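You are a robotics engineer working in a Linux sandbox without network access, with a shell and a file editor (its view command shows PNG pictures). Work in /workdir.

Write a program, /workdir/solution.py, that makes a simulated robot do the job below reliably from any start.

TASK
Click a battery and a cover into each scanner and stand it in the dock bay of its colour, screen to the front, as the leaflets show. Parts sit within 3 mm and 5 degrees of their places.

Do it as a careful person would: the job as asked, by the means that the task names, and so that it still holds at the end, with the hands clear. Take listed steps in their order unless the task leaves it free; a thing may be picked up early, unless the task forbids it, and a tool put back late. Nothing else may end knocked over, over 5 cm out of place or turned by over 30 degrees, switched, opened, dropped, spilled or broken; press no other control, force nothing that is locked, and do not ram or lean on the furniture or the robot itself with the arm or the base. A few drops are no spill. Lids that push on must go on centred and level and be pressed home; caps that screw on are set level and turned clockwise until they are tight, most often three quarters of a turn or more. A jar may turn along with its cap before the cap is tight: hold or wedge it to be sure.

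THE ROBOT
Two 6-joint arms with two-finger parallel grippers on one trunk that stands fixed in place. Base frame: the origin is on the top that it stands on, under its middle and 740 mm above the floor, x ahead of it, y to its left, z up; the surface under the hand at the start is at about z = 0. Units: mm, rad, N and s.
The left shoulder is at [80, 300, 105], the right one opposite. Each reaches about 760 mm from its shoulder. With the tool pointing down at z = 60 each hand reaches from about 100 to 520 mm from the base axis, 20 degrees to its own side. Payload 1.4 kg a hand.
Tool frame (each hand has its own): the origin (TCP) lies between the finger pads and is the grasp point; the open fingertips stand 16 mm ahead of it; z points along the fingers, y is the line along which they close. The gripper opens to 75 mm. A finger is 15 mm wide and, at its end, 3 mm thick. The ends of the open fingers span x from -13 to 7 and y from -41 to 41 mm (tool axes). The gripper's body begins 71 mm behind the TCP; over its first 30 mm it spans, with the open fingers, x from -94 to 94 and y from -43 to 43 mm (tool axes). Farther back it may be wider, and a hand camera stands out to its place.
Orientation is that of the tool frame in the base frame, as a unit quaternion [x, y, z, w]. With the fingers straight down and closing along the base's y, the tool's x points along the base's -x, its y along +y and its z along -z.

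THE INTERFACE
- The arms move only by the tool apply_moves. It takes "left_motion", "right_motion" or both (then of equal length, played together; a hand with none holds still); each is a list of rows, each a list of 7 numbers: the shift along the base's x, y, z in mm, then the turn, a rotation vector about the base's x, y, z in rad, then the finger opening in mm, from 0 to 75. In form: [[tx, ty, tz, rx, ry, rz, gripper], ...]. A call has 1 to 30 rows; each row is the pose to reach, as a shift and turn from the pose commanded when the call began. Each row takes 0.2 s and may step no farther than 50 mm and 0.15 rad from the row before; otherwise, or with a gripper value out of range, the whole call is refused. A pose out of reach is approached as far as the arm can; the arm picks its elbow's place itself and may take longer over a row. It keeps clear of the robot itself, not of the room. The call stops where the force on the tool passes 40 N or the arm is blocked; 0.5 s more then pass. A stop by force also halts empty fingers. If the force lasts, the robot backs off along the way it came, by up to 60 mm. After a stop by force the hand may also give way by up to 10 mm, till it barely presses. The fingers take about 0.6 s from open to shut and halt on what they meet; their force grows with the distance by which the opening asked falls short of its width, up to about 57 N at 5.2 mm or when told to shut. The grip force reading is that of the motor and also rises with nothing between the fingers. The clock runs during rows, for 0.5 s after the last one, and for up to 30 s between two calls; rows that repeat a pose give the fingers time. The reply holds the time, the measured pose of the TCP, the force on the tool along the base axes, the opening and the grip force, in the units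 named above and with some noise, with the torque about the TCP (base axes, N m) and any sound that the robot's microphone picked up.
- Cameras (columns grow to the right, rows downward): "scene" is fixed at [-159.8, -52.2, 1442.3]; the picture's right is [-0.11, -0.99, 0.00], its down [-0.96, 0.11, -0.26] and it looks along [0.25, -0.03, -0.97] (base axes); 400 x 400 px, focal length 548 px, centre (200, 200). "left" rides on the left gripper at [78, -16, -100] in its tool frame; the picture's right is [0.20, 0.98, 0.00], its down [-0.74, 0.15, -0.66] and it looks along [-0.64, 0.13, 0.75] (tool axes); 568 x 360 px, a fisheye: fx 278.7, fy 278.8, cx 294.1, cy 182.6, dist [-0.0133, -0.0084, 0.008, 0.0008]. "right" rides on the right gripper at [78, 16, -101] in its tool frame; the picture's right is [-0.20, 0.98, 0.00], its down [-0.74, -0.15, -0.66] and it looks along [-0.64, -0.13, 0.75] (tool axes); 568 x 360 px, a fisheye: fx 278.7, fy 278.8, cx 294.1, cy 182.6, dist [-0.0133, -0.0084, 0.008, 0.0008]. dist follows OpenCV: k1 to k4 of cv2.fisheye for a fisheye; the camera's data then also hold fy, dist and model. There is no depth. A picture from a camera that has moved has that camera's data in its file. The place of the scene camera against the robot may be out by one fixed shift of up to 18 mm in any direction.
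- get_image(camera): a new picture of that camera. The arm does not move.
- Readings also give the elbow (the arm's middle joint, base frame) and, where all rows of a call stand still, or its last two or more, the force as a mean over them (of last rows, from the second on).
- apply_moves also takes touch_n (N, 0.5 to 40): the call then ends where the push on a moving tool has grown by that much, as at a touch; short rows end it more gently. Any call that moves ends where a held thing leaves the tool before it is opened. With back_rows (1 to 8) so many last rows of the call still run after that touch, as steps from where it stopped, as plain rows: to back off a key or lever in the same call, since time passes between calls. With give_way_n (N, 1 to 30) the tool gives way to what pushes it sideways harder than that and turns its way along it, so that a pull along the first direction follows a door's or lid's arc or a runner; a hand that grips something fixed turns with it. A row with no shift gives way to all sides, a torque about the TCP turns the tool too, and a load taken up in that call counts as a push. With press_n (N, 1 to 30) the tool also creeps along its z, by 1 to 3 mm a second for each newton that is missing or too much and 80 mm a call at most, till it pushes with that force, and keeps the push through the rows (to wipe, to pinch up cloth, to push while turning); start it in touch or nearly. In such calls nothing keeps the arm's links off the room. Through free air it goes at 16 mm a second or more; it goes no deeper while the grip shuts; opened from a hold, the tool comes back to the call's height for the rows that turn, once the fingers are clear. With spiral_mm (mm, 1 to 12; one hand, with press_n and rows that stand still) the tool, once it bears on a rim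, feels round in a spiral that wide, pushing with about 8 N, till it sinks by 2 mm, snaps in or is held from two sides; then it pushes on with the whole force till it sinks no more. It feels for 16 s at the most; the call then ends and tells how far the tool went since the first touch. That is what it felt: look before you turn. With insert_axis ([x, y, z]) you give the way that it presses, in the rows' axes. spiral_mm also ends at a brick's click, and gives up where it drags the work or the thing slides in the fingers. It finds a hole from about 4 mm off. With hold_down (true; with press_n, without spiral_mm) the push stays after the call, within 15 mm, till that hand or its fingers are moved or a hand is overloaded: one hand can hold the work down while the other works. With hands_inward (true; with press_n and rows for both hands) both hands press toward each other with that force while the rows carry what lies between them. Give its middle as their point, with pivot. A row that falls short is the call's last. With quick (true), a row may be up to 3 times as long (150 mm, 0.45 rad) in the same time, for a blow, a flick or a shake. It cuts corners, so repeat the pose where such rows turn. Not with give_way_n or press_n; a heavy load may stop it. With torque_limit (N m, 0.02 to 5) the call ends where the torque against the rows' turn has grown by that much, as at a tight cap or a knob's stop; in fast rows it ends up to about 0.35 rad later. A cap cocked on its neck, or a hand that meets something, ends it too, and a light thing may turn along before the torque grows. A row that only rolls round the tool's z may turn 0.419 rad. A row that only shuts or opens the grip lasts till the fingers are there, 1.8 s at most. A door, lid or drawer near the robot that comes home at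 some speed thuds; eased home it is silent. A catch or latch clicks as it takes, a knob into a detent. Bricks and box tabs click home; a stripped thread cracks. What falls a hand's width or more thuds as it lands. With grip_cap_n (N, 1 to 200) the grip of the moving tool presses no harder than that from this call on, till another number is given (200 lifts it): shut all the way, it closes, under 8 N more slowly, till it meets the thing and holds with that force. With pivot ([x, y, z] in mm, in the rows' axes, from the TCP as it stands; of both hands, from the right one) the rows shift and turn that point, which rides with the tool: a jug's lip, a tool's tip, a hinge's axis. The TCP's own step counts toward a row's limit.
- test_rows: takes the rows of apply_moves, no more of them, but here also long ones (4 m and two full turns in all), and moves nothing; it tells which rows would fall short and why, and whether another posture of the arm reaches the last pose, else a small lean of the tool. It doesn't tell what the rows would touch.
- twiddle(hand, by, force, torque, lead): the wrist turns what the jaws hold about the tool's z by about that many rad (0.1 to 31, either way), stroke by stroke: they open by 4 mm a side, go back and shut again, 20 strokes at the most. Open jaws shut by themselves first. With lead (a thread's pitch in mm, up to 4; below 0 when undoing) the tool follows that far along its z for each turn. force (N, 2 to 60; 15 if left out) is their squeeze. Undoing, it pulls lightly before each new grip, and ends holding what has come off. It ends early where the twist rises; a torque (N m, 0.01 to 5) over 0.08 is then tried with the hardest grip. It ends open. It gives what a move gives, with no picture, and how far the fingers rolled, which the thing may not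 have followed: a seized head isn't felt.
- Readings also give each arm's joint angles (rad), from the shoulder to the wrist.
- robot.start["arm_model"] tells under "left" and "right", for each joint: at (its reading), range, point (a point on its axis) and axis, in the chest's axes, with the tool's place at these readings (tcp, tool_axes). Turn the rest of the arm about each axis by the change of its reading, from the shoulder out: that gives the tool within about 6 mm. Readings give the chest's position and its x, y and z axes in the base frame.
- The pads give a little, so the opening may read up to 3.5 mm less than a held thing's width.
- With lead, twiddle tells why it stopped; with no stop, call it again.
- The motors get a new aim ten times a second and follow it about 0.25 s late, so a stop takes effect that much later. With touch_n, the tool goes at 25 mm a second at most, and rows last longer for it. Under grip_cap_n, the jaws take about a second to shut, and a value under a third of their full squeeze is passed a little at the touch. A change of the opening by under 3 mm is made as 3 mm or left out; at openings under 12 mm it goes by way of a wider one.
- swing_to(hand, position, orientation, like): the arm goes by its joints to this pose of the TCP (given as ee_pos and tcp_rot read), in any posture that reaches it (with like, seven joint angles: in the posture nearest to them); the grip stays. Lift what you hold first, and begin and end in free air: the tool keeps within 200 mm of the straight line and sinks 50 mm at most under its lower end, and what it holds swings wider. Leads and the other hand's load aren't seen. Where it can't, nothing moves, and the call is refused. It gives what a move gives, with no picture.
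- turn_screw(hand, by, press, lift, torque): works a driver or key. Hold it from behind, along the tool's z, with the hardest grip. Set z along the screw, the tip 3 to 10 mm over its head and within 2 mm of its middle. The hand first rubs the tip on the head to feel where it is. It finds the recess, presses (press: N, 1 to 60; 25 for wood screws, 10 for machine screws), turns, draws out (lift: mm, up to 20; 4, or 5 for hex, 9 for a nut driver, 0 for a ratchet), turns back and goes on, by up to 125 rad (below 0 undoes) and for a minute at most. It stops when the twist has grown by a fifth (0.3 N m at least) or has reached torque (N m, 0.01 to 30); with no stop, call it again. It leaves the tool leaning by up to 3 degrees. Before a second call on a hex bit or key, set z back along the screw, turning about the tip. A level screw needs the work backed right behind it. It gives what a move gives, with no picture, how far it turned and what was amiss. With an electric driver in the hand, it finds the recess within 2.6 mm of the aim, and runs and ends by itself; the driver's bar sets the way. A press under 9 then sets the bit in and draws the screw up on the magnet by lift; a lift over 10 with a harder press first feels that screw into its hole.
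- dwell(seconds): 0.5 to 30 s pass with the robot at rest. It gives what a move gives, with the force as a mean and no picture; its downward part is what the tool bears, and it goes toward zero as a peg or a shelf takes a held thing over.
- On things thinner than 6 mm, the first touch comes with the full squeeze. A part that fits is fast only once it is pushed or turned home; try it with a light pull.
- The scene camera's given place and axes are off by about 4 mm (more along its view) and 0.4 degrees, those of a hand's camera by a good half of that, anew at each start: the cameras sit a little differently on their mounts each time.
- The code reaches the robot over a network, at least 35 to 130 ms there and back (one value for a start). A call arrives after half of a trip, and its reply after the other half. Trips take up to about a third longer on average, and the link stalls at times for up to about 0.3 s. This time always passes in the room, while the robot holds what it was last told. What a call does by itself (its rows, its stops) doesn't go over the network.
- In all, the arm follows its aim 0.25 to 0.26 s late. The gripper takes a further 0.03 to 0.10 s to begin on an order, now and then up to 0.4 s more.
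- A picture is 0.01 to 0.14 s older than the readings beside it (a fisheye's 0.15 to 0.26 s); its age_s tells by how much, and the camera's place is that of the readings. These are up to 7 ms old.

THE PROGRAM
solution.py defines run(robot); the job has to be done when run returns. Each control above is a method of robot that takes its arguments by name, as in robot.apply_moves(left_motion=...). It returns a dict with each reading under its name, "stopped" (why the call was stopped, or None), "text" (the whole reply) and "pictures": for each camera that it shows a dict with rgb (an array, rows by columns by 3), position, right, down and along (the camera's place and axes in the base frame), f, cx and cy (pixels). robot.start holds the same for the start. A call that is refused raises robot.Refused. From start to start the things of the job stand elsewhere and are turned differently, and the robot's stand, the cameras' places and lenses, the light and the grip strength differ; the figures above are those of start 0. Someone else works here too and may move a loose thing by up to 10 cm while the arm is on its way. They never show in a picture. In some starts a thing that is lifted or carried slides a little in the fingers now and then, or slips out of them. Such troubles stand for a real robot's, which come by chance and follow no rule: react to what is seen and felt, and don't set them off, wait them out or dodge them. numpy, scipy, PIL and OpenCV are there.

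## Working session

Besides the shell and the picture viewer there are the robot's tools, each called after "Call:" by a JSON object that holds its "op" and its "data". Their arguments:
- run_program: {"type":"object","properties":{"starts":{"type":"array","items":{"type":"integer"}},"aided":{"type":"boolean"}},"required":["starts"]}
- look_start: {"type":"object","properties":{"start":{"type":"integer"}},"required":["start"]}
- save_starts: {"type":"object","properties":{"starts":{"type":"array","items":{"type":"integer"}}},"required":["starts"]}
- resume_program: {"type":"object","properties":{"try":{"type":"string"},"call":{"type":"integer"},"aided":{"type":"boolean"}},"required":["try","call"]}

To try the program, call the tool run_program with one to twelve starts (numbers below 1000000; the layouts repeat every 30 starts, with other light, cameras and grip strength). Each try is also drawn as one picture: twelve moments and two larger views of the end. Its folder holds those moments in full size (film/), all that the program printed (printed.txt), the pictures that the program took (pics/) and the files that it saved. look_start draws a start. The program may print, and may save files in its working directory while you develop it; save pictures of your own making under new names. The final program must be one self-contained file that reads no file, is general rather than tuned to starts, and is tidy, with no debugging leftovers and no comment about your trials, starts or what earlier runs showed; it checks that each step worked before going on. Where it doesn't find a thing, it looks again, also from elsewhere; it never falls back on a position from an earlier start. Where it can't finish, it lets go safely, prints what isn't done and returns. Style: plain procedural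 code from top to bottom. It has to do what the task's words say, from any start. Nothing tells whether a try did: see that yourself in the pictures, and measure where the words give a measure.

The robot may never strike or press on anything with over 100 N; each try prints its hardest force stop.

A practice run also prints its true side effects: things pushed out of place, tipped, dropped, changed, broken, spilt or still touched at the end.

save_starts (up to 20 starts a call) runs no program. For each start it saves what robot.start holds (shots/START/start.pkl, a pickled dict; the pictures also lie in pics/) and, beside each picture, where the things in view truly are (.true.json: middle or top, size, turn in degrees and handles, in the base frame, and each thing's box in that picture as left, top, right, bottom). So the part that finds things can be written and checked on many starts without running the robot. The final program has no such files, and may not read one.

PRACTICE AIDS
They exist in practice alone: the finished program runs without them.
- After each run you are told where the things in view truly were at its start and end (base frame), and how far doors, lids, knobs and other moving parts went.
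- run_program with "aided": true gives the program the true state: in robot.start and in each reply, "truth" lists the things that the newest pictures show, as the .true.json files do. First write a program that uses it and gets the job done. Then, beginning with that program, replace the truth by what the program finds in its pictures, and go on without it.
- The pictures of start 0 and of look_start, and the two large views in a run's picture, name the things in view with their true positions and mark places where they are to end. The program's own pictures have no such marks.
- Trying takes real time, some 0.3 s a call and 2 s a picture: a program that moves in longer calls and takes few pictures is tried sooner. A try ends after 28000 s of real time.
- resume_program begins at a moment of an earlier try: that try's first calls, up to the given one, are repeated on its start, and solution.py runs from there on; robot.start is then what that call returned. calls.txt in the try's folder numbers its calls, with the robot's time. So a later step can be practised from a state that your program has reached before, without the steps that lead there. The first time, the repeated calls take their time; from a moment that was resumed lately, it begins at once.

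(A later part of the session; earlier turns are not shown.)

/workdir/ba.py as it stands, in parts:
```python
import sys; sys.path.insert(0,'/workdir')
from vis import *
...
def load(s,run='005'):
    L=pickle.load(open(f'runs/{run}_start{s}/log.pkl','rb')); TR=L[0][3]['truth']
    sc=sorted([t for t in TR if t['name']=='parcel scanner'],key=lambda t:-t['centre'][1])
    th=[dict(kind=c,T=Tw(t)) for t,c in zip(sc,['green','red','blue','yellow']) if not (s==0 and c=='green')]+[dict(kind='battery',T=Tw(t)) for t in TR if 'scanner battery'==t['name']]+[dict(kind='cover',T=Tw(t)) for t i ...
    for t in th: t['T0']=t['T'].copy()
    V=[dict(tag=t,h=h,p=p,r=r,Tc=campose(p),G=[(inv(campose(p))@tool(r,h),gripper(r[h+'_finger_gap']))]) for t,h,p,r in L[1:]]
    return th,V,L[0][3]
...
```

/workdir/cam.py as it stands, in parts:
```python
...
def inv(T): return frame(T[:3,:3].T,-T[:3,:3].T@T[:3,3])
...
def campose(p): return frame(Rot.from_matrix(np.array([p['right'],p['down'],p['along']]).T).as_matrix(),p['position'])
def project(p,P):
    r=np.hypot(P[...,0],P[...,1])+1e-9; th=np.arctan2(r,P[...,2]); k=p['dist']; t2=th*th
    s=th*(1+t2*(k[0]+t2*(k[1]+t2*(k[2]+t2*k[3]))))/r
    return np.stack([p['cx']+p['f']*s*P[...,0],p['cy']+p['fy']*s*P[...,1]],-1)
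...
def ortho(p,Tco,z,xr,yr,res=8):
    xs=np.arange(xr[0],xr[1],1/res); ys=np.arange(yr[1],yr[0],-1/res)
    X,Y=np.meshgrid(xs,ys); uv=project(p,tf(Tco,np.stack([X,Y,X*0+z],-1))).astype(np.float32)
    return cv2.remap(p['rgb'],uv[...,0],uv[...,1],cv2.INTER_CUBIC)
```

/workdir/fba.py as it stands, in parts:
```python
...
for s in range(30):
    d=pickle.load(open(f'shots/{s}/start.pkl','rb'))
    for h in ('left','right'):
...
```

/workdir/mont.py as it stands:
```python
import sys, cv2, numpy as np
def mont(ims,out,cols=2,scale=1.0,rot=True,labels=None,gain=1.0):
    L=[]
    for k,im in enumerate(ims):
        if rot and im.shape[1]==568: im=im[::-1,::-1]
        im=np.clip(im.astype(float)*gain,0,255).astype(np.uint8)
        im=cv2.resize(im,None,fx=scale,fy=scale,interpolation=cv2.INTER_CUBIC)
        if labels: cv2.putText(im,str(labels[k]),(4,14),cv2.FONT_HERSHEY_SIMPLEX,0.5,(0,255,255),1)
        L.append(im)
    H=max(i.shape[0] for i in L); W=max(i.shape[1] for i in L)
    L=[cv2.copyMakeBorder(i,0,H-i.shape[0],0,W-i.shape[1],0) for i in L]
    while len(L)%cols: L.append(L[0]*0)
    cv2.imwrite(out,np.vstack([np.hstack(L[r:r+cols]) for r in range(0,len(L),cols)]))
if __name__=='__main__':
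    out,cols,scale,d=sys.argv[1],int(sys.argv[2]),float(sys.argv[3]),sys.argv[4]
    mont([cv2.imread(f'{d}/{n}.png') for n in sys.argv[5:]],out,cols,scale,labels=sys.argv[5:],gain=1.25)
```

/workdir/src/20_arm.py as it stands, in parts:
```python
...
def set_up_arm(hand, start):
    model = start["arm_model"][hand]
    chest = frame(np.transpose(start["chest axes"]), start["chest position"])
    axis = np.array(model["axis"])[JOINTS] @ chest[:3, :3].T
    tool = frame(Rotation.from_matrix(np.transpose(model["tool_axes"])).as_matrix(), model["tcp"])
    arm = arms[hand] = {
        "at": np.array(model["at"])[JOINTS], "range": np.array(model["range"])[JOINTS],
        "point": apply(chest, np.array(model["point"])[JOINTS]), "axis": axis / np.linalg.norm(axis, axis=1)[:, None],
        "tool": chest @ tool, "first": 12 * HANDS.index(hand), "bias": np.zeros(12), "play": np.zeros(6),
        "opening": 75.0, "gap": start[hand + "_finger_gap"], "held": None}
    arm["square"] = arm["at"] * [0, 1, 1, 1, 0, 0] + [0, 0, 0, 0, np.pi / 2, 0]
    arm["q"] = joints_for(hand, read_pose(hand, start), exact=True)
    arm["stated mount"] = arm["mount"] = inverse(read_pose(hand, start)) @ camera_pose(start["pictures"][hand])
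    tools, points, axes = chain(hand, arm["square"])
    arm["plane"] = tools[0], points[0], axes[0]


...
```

```bash
cd /workdir && cat > tmp/wall.py <<'E'
import sys; sys.path.insert(0,'/workdir')
from cam import *
import json
ims=[]
for s in range(30):
    st=pickle.load(open(f'shots/{s}/start.pkl','rb')); p=st['pictures']['left']
    im=ortho(p,inv(campose(p)),0,(250,600),(250,850),res=0.5)
    im=np.ascontiguousarray(im[...,::-1])
    for y in range(300,850,100): cv2.line(im,(0,int((850-y)/2)),(10,int((850-y)/2)),(0,0,255),1)
    cv2.putText(im,str(s),(14,14),cv2.FONT_HERSHEY_SIMPLEX,0.5,(0,255,255),1)
    ims.append(im)
cv2.imwrite('tmp/wall.png',np.vstack([np.hstack(ims[r:r+10]) for r in (0,10,20)]))
E
python3 tmp/wall.py; ls shots/0 shots/0/pics; python3 -c "
import json;print(json.load(open('shots/0/pics/000_scene.true.json')))" | head -c 900
```

```text
shots/0:
pics
start.pkl

shots/0/pics:
000_left.json
000_left.png
000_left.true.json
000_right.json
000_right.png
000_right.true.json
000_scene.json
000_scene.png
000_scene.true.json
{'time_s': 0.0, 'things': [{'name': 'parcel scanner', 'centre': [257.0, -79.0, 14.0], 'size': [56.0, 150.0, 28.0], 'yaw': -89.0, 'tilt': 0, 'foot_top_z': [0.0, 28.0], 'box': [185, 155, 212, 211]}, {'name': 'parcel scanner', 'centre': [211.0, -255.0, 14.0], 'size': [56.0, 150.0, 28.0], 'yaw': -82.0, 'tilt': 0, 'foot_top_z': [0.0, 28.0], 'box': [247, 164, 281, 221]}, {'name': 'parcel scanner', 'centre': [256.0, 23.0, 14.0], 'size': [56.0, 150.0, 28.0], 'yaw': -99.0, 'tilt': 0, 'foot_top_z': [0.0, 28.0], 'box': [148, 159, 173, 215]}, {'name': 'parcel scanner', 'centre': [224.0, -169.0, 14.0], 'size': [56.0, 150.0, 28.0], 'yaw': -89.0, 'tilt': 0, 'foot_top_z': [0.0, 28.0], 'box': [218, 163, 246, 220]}, {'name': 'scanner battery', 'centre':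 [79.0, 77.0, 9.0], 'size': [36.0, 56.0, 18.0], 'yaw': -90.0, 'tilt': 0, 'foot_top_z': [0.0, 18.0], 'box': [138, 243, 154, 265]}, {'name': 'battery cover',
```

View /workdir/tmp/wall.png

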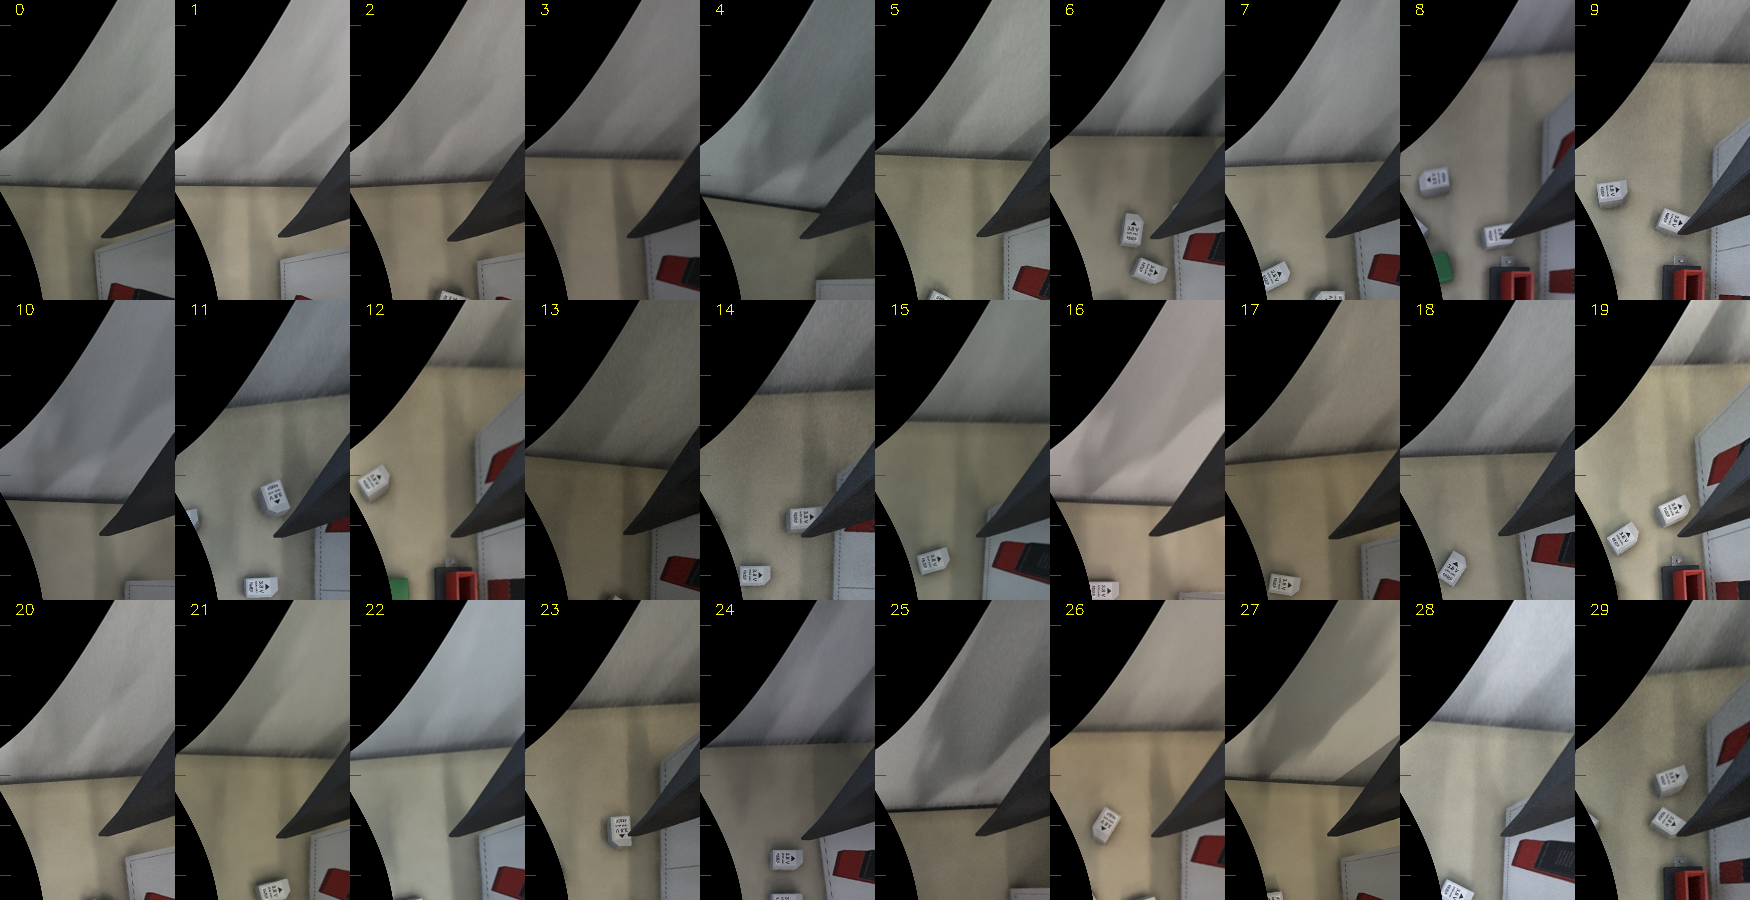

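```bash
cd /workdir; cd runs/008_start2/pics; ls *.png; cd /workdir; python3 mont.py tmp/m.png 3 1 runs/008_start2/pics $(cd runs/008_start2/pics; ls *.png | grep -v 000 | sed 's/.png//')
```

```text
000_left.png
000_right.png
000_scene.png
003_left.png
007_left.png
010_left.png
015_left.png
018_left.png
022_left.png
027_right.png
031_right.png
034_right.png
039_right.png
042_right.png
046_right.png
```

View /workdir/tmp/m.png

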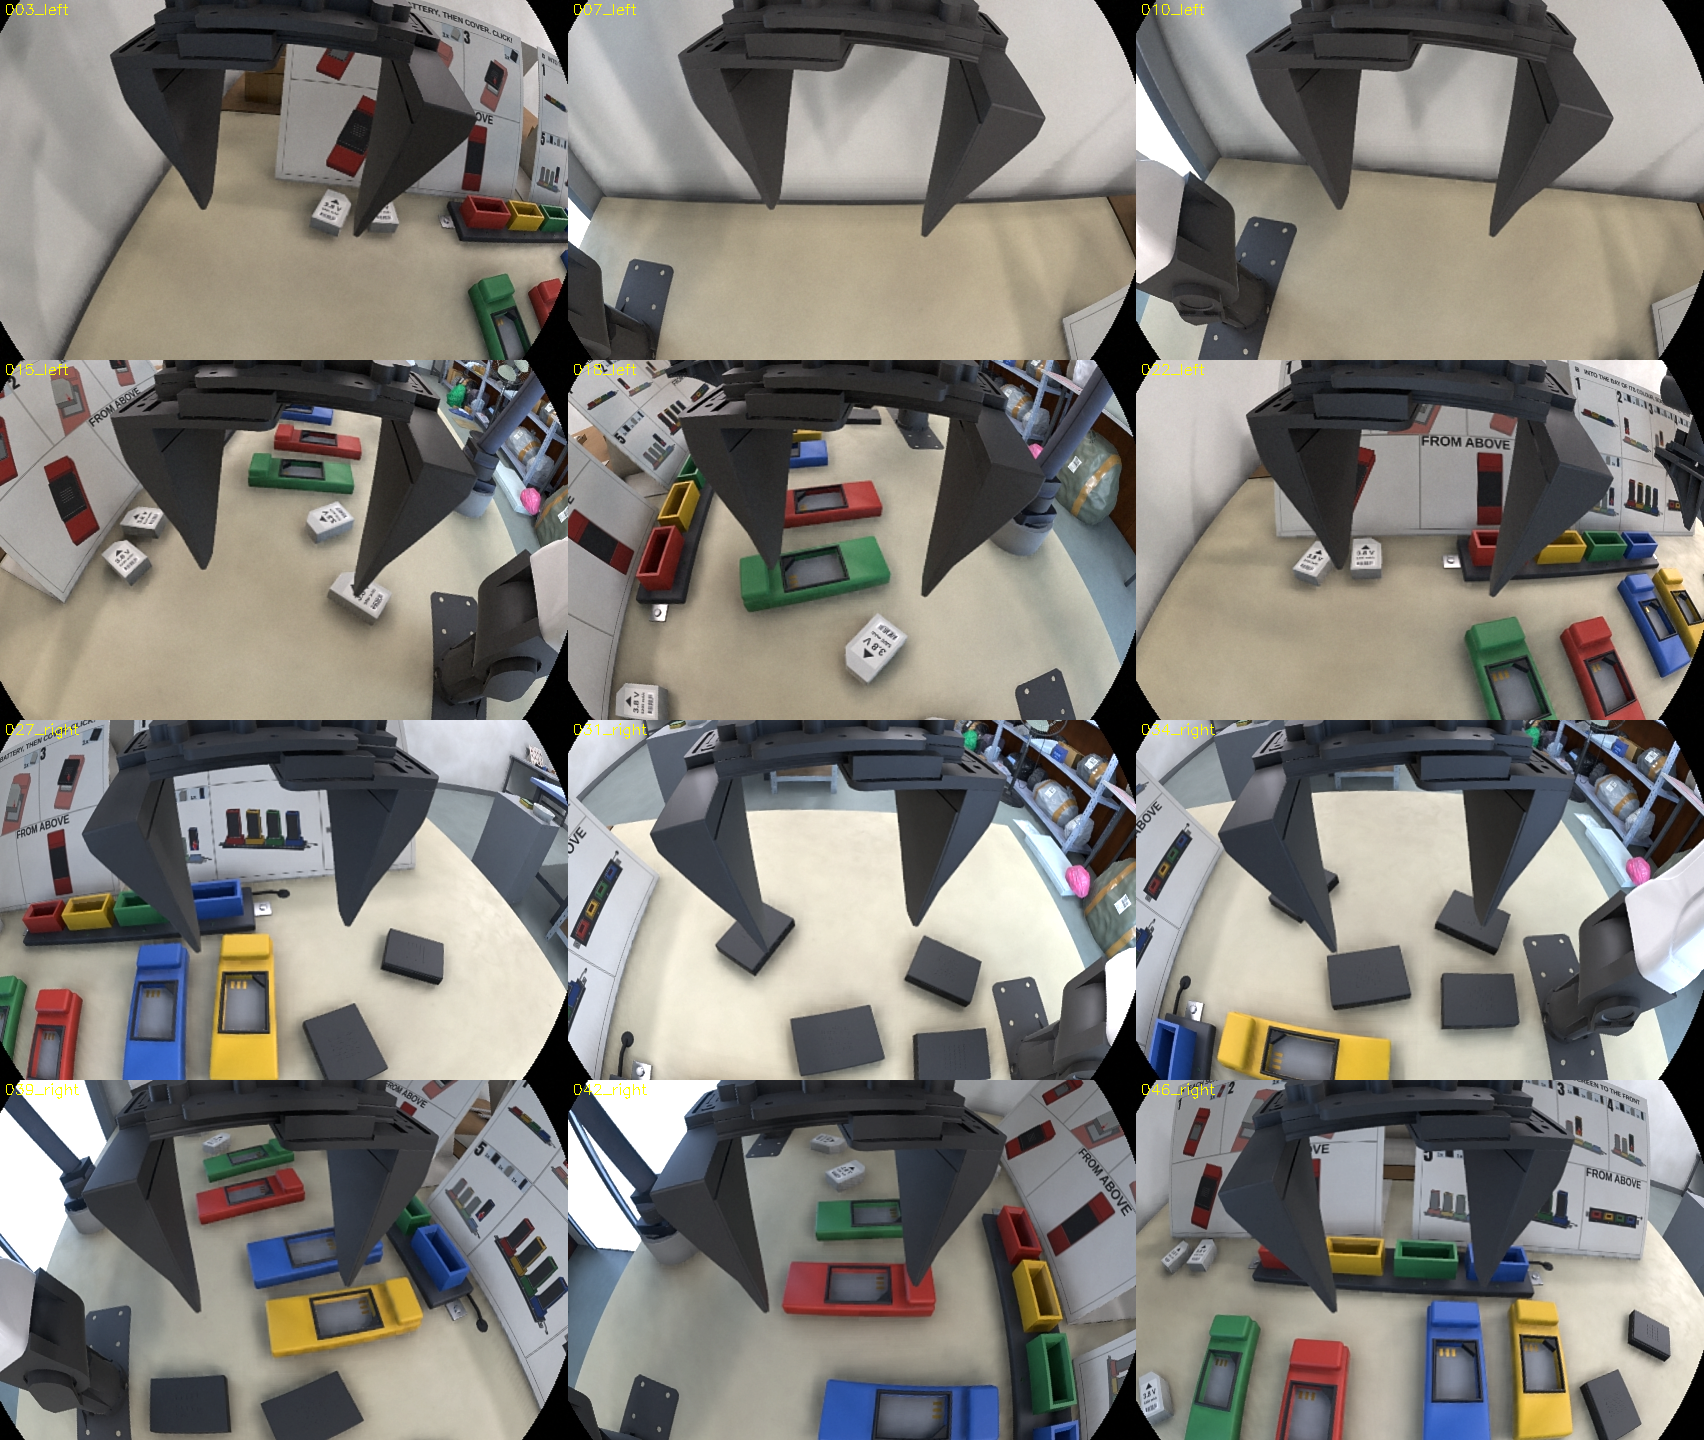

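```bash
cd /workdir && cat ba2.py | head -30; python3 - <<'E'
import pickle
d=pickle.load(open('tmp/ba2.pkl','rb')); print(type(d), len(d))
for x in (d if isinstance(d,(list,tuple)) else d.values()):
    print(type(x), len(x) if hasattr(x,'__len__') else x)
E
cat sh.py; cat fba.py | head -40
```

```text
from ba import *
import scipy.sparse as sp, scipy.sparse.linalg as spl
data=pickle.load(open(sys.argv[1],'rb'))
D=data.pop('D',dict(DIM))
for k in DIM: D.setdefault(k,DIM[k])
free=sys.argv[3].split(',')
reaches=list(map(float,sys.argv[4].split(',')))
for reach in reaches:
    kinds=['red','green','blue','yellow','battery','cover','dock']
    M={k:build(k,D) for k in kinds}
    dM={k:{n:build(k,{**D,n:D[n]+.01}) for n in free} for k in kinds}
    nd=len(free); rows=[];rhs=[];idx=nd; slots=[]; H={}
    N=nd+sum(3*len(th)+6*len(V) for th,V,_ in data.values()); A=np.zeros((N,N)); b=np.zeros(N); stats={k:[] for k in kinds}
    for s,(th,V,_) in data.items():
        for t in th:
            t['i']=idx; idx+=3
            if 'T0' in t:
                d=inv(t['T'])@t['T0']; W=np.array([10,10,1/.005**2]); I=np.arange(3)+t['i']; A[I,I]+=W; b[I]+=W*[d[0,3],d[1,3],lg(d[:3,:3])[2]]
        for v in V:
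            v['i']=idx; idx+=6; I=np.arange(6)+v['i']; A[I,I]+=[1e-2]*3+[1e2]*3
            for t in th:
                T=inv(v['Tc'])@t['T']
                if np.linalg.norm(T[:3,3])>420 or T[2,3]<40: continue
                oth=v['G']+[(inv(v['Tc'])@u['T'],M[u['kind']]) for u in th if u is not t and np.linalg.norm(u['T'][:3,3]-t['T'][:3,3])<(320 if 'dock' in(u['kind'],t['kind']) else 170)]
                o=outline(v['p'],M[t['kind']],T,oth)
                if len(o['P'])<5: continue
                off,st=match(v['p'],o,reach); J,uv=jac(v['p'],T,o['P'],o['nrm'])
                w=st/(1+(off/(0.3*reach))**2)**2/.3**2*(0.2 if v['tag']!='rnd' else 1)
                stats[t['kind']]+=list(off[st>.5])
                raw=o['raw']; Jd=np.zeros((len(off),nd))
<class 'dict'> 4
<class 'tuple'> 3
<class 'tuple'> 3
<class 'tuple'> 3
<class 'dict'> 45
from ba import *
data=pickle.load(open(sys.argv[1],'rb')); D=data['D']; ims=[]
for a in sys.argv[2:]:
    s,i=map(int,a.split(':')); th,V,_=data[s]; v=V[i]; p=v['p']
    im=cv2.resize((255*(p['rgb']/255.)**.7).astype(np.uint8),None,fx=2.5,fy=2.5,interpolation=cv2.INTER_CUBIC)
    for t in th:
        draw(im,p,build(t['kind'],D),inv(v['Tc'])@t['T'],v['G']+[(inv(v['Tc'])@u['T'],build(u['kind'],D)) for u in th if u is not t],2.5)
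    ims.append(im[::-1,::-1,::-1][200:])
cv2.imwrite('tmp/a.png',np.vstack(ims))
from ba import *
D=dict(fk=7.5,fkz=-12,fo=23,foz=-52,ft=2.5,ff=-3,fx=7,ffx=-50,fz=16,gi=0,kx=-26,fzf=16)
def grip(gap,D):
    out=[]
    for sg in (-1,1):
        x=D['fx']
        tip=[(x,0,D['fz']),(x,D['ft'],D['fz']),(D['ff'],0,D['fz']),(D['ff'],D['ft'],D['fz'])]
        knee=[(x,0,D['fkz']),(x,D['fk'],D['fkz']),(D['kx'],0,D['fkz']),(D['kx'],D['ft'],D['fkz'])]
        base=[(x,D['fo'],D['foz']),(x,0,D['foz']),(D['ffx'],0,-40),(D['ffx'],D['ft'],-40)]
        for P in (tip+knee,knee+base): out.append(solid([(a,sg*(b+gap/2+D['gi']),c) for a,b,c in P],'finger'))
    return out
G=[]
for s in range(30):
    d=pickle.load(open(f'shots/{s}/start.pkl','rb'))
    for h in ('left','right'):
        p=d['pictures'][h]; V=[(p,d[h+'_finger_gap'])]; T=inv(campose(p))@tool(d,h)
        if s in (0,3,14): V+=[(pp,r[h+'_finger_gap']) for t,hh,pp,r in pickle.load(open(f'runs/005_start{s}/log.pkl','rb'))[1:] if hh==h and t=='fing' and r[h+'_finger_gap']>10]
        G.append(dict(T0=T,T=T.copy(),V=V,h=h))
free=['fk','fkz','fo','ft','ff','ffx','gi','kx','fx','fz']; nd=len(free)
for reach in (10,8,6,4,3,3,2,2,2,2):
    N=nd+3*len(G); A=np.zeros((N,N)); b=np.zeros(N); st_=[]
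    for n,g in enumerate(G):
        I=nd+3*n+np.arange(3); A[I,I]+=1/1.5**2; b[I]+=(inv(g['T'])@g['T0'])[:3,3]/1.5**2
        for p,gap in g['V']:
            M=grip(gap,D); o=outline(p,M,g['T'],[]); off,st=match(p,o,reach); J,_=jac(p,g['T'],o['P'],o['nrm']); w=st/(1+(off/(0.3*reach))**2)**2/1.**2; st_+=list(off[st>.5])
            raw=o['raw']; Jd=np.zeros((len(off),nd))
            for j,nm in enumerate(free):
                for k,(s0,s1) in enumerate(zip(M,grip(gap,{**D,nm:D[nm]+.01}))):
                    dv=(s1['pts']-s0['pts'])/.01; m=raw[:,6]==k; a=raw[m]
                    Jd[m,j]=(J[m,:3]*(dv[a[:,7].astype(int)]*(1-a[:,9:10])+dv[a[:,8].astype(int)]*a[:,9:10])).sum(1)
            Jf=np.c_[Jd,J[:,:3]]; K=np.r_[np.arange(nd),I]; A[np.ix_(K,K)]+=Jf.T@(Jf*w[:,None]); b[K]+=Jf.T@(w*off)
    A[np.arange(nd),np.arange(nd)]+=.3; x=np.linalg.solve(A,b)
    for j,nm in enumerate(free): D[nm]+=x[j]
    for n,g in enumerate(G): g['T']=g['T']@twist(np.r_[x[nd+3*n:nd+3*n+3],0,0,0])
print(np.median(np.abs(st_)),' '.join(f'{n}={D[n]:.2f}' for n in free))
for h in ('left','right'):
    E=np.array([(inv(g['T'])@g['T0'])[:3,3] for g in G if g['h']==h]); print(h,E.mean(0),E.std(0),E[[0,3,14]].ravel())
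ims=[]
for g in (G[0],G[7]):
    p,gap=g['V'][-1]; im=cv2.resize(p['rgb'],None,fx=2,fy=2); draw(im,p,grip(gap,D),g['T'],[],2); ims.append(im[200:640,160:1000,::-1])
```

```bash
cd /workdir && cat > tmp/cl.py <<'E'
import sys; sys.path.insert(0,'/workdir')
from cam import *
data=pickle.load(open('tmp/ba2.pkl','rb')); data.pop('D')
C={'sc':[],'battery':[]}
for s,(th,V,_) in data.items():
    for v in V:
        for t in th:
            T=inv(v['Tc'])@t['T']; k='battery' if t['kind']=='battery' else 'sc' if t['kind'] in('red','green','blue','yellow') else None
            if not k or T[2,3]<50: continue
            uv=project(v['p'],T[:3,3]); e=inv(T)[:3,3]
            if 100<uv[0]<470 and 50<uv[1]<150: C[k].append((np.linalg.norm(T[:3,3]),v['p'],T,e))
ims=[]
for k in C:
    row=[]
    for d,p,T,e in sorted(C[k],key=lambda a:a[0])[:5]:
        im=ortho(p,T,19 if k=='sc' else 17.9,(-30,30),(-40,40),5); im=(255*(im/255.)**.65).astype(np.uint8)[...,::-1].copy()
        for x in range(-30,31,10): cv2.line(im,((x+30)*5,0),((x+30)*5,8),(0,255,255),1)
        for y in range(-40,41,10): cv2.line(im,(0,(40-y)*5),(8,(40-y)*5),(0,255,255),1)
        print(k,e); row.append(im)
    ims.append(np.hstack(row))
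cv2.imwrite('tmp/a.png',np.vstack(ims))
E
python3 tmp/cl.py
```

```text
sc [  1.05 -97.6  142.6 ]
sc [ -7.84 -86.11 151.66]
sc [ 15.35 -45.69 169.97]
sc [ 13.07 -45.99 170.14]
sc [ 13.01 -46.02 170.17]
battery [ 90.82 -65.07 157.56]
battery [ 92.25 -40.49 167.11]
battery [ 92.2  -40.48 167.18]
battery [ 92.15 -40.47 167.23]
battery [ 92.14 -40.46 167.3 ]
```

View /workdir/tmp/a.png

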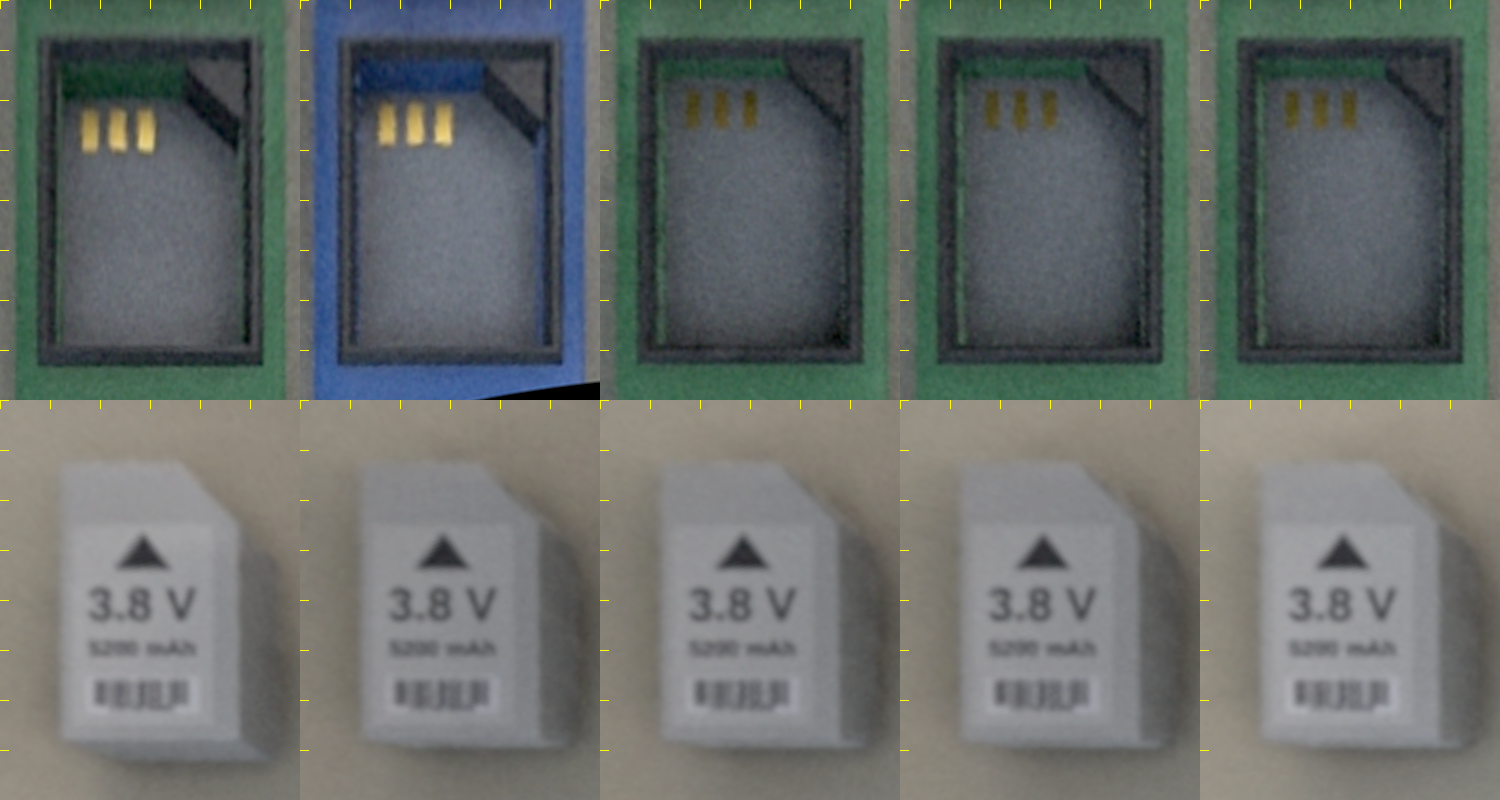

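```bash
cd /workdir && cat > tmp/cl2.py <<'E'
exec(open('tmp/cl.py').read().split("ims=[]")[0])
A=np.mean([ortho(p,T,17.9,(-20,20),(-30,30),10).mean(-1)/ortho(p,T,17.9,(-20,20),(-30,30),10).mean() for d,p,T,e in sorted(C['battery'],key=lambda a:a[0])[:25]],0)
ys=30-np.arange(600)/10; xs=-20+np.arange(400)/10
py=A[:,100:270].mean(1); g=np.gradient(cv2.GaussianBlur(py,(0,0),3).ravel())
print('y',ys[440+g[440:480].argmin()],ys[490+g[490:540].argmax()])
px=A[470:510].mean(0); g=np.gradient(cv2.GaussianBlur(px,(0,0),3).ravel())
print('x',xs[60+g[60:110].argmin()],xs[250+g[250:300].argmax()])
A=np.mean([ortho(p,T,10,(-20,20),(-30,30),10)@[1,0,-1.] for d,p,T,e in sorted(C['sc'],key=lambda a:a[0])[:5]],0)
print(np.round(A[40:100].mean(0)[::5]),xs[::5]);print(np.round(A[:,70:200].mean(1)[:150:5]),ys[:150:5])
E
python3 tmp/cl2.py
```

```text
y -16.0 -21.700000000000003
x -11.1 7.800000000000001
[ -8.  -9.  -9.  -8.  -8.  -8.  -8.  -8.  -6.  -1.  10.  25.  39.  49.  53.  50.  39.  24.   8.  -3.  -7.  -2.  12.  29.  46.  57.  60.  55.  43.  26.   9.  -3.  -7.
  -2.  10.  28.  46.  58.  61.  57.  46.  29.  10.  -3.  -9. -11. -11. -12. -11. -11. -11. -12. -12. -11. -11. -11. -11. -11. -11. -10. -10. -10. -10.  -9.  -9.  -9.
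  -8.  -7.  -7.  -7.  -6.  -6.  -6.  -6.  -6.  -5.  -5.  -6.  -6.  -6.] [-20.  -19.5 -19.  -18.5 -18.  -17.5 -17.  -16.5 -16.  -15.5 -15.  -14.5 -14.  -13.5 -13.  -12.5 -12.  -11.5 -11.  -10.5 -10.   -9.5  -9.   -8.5  -8.   -7.5  -7.   -6.5
  -6.   -5.5  -5.   -4.5  -4.   -3.5  -3.   -2.5  -2.   -1.5  -1.   -0.5   0.    0.5   1.    1.5   2.    2.5   3.    3.5   4.    4.5   5.    5.5   6.    6.5   7.    7.5
   8.    8.5   9.    9.5  10.   10.5  11.   11.5  12.   12.5  13.   13.5  14.   14.5  15.   15.5  16.   16.5  17.   17.5  18.   18.5  19.   19.5]
[-16. -15. -14. -12. -10.  -8.  -4.   2.   9.  15.  20.  24.  26.  28.  30.  33.  35.  36.  37.  38.  38.  37.  33.  25.  15.   4.  -4.  -9. -11. -12.] [30.  29.5 29.  28.5 28.  27.5 27.  26.5 26.  25.5 25.  24.5 24.  23.5 23.  22.5 22.  21.5 21.  20.5 20.  19.5 19.  18.5 18.  17.5 17.  16.5 16.  15.5]
```

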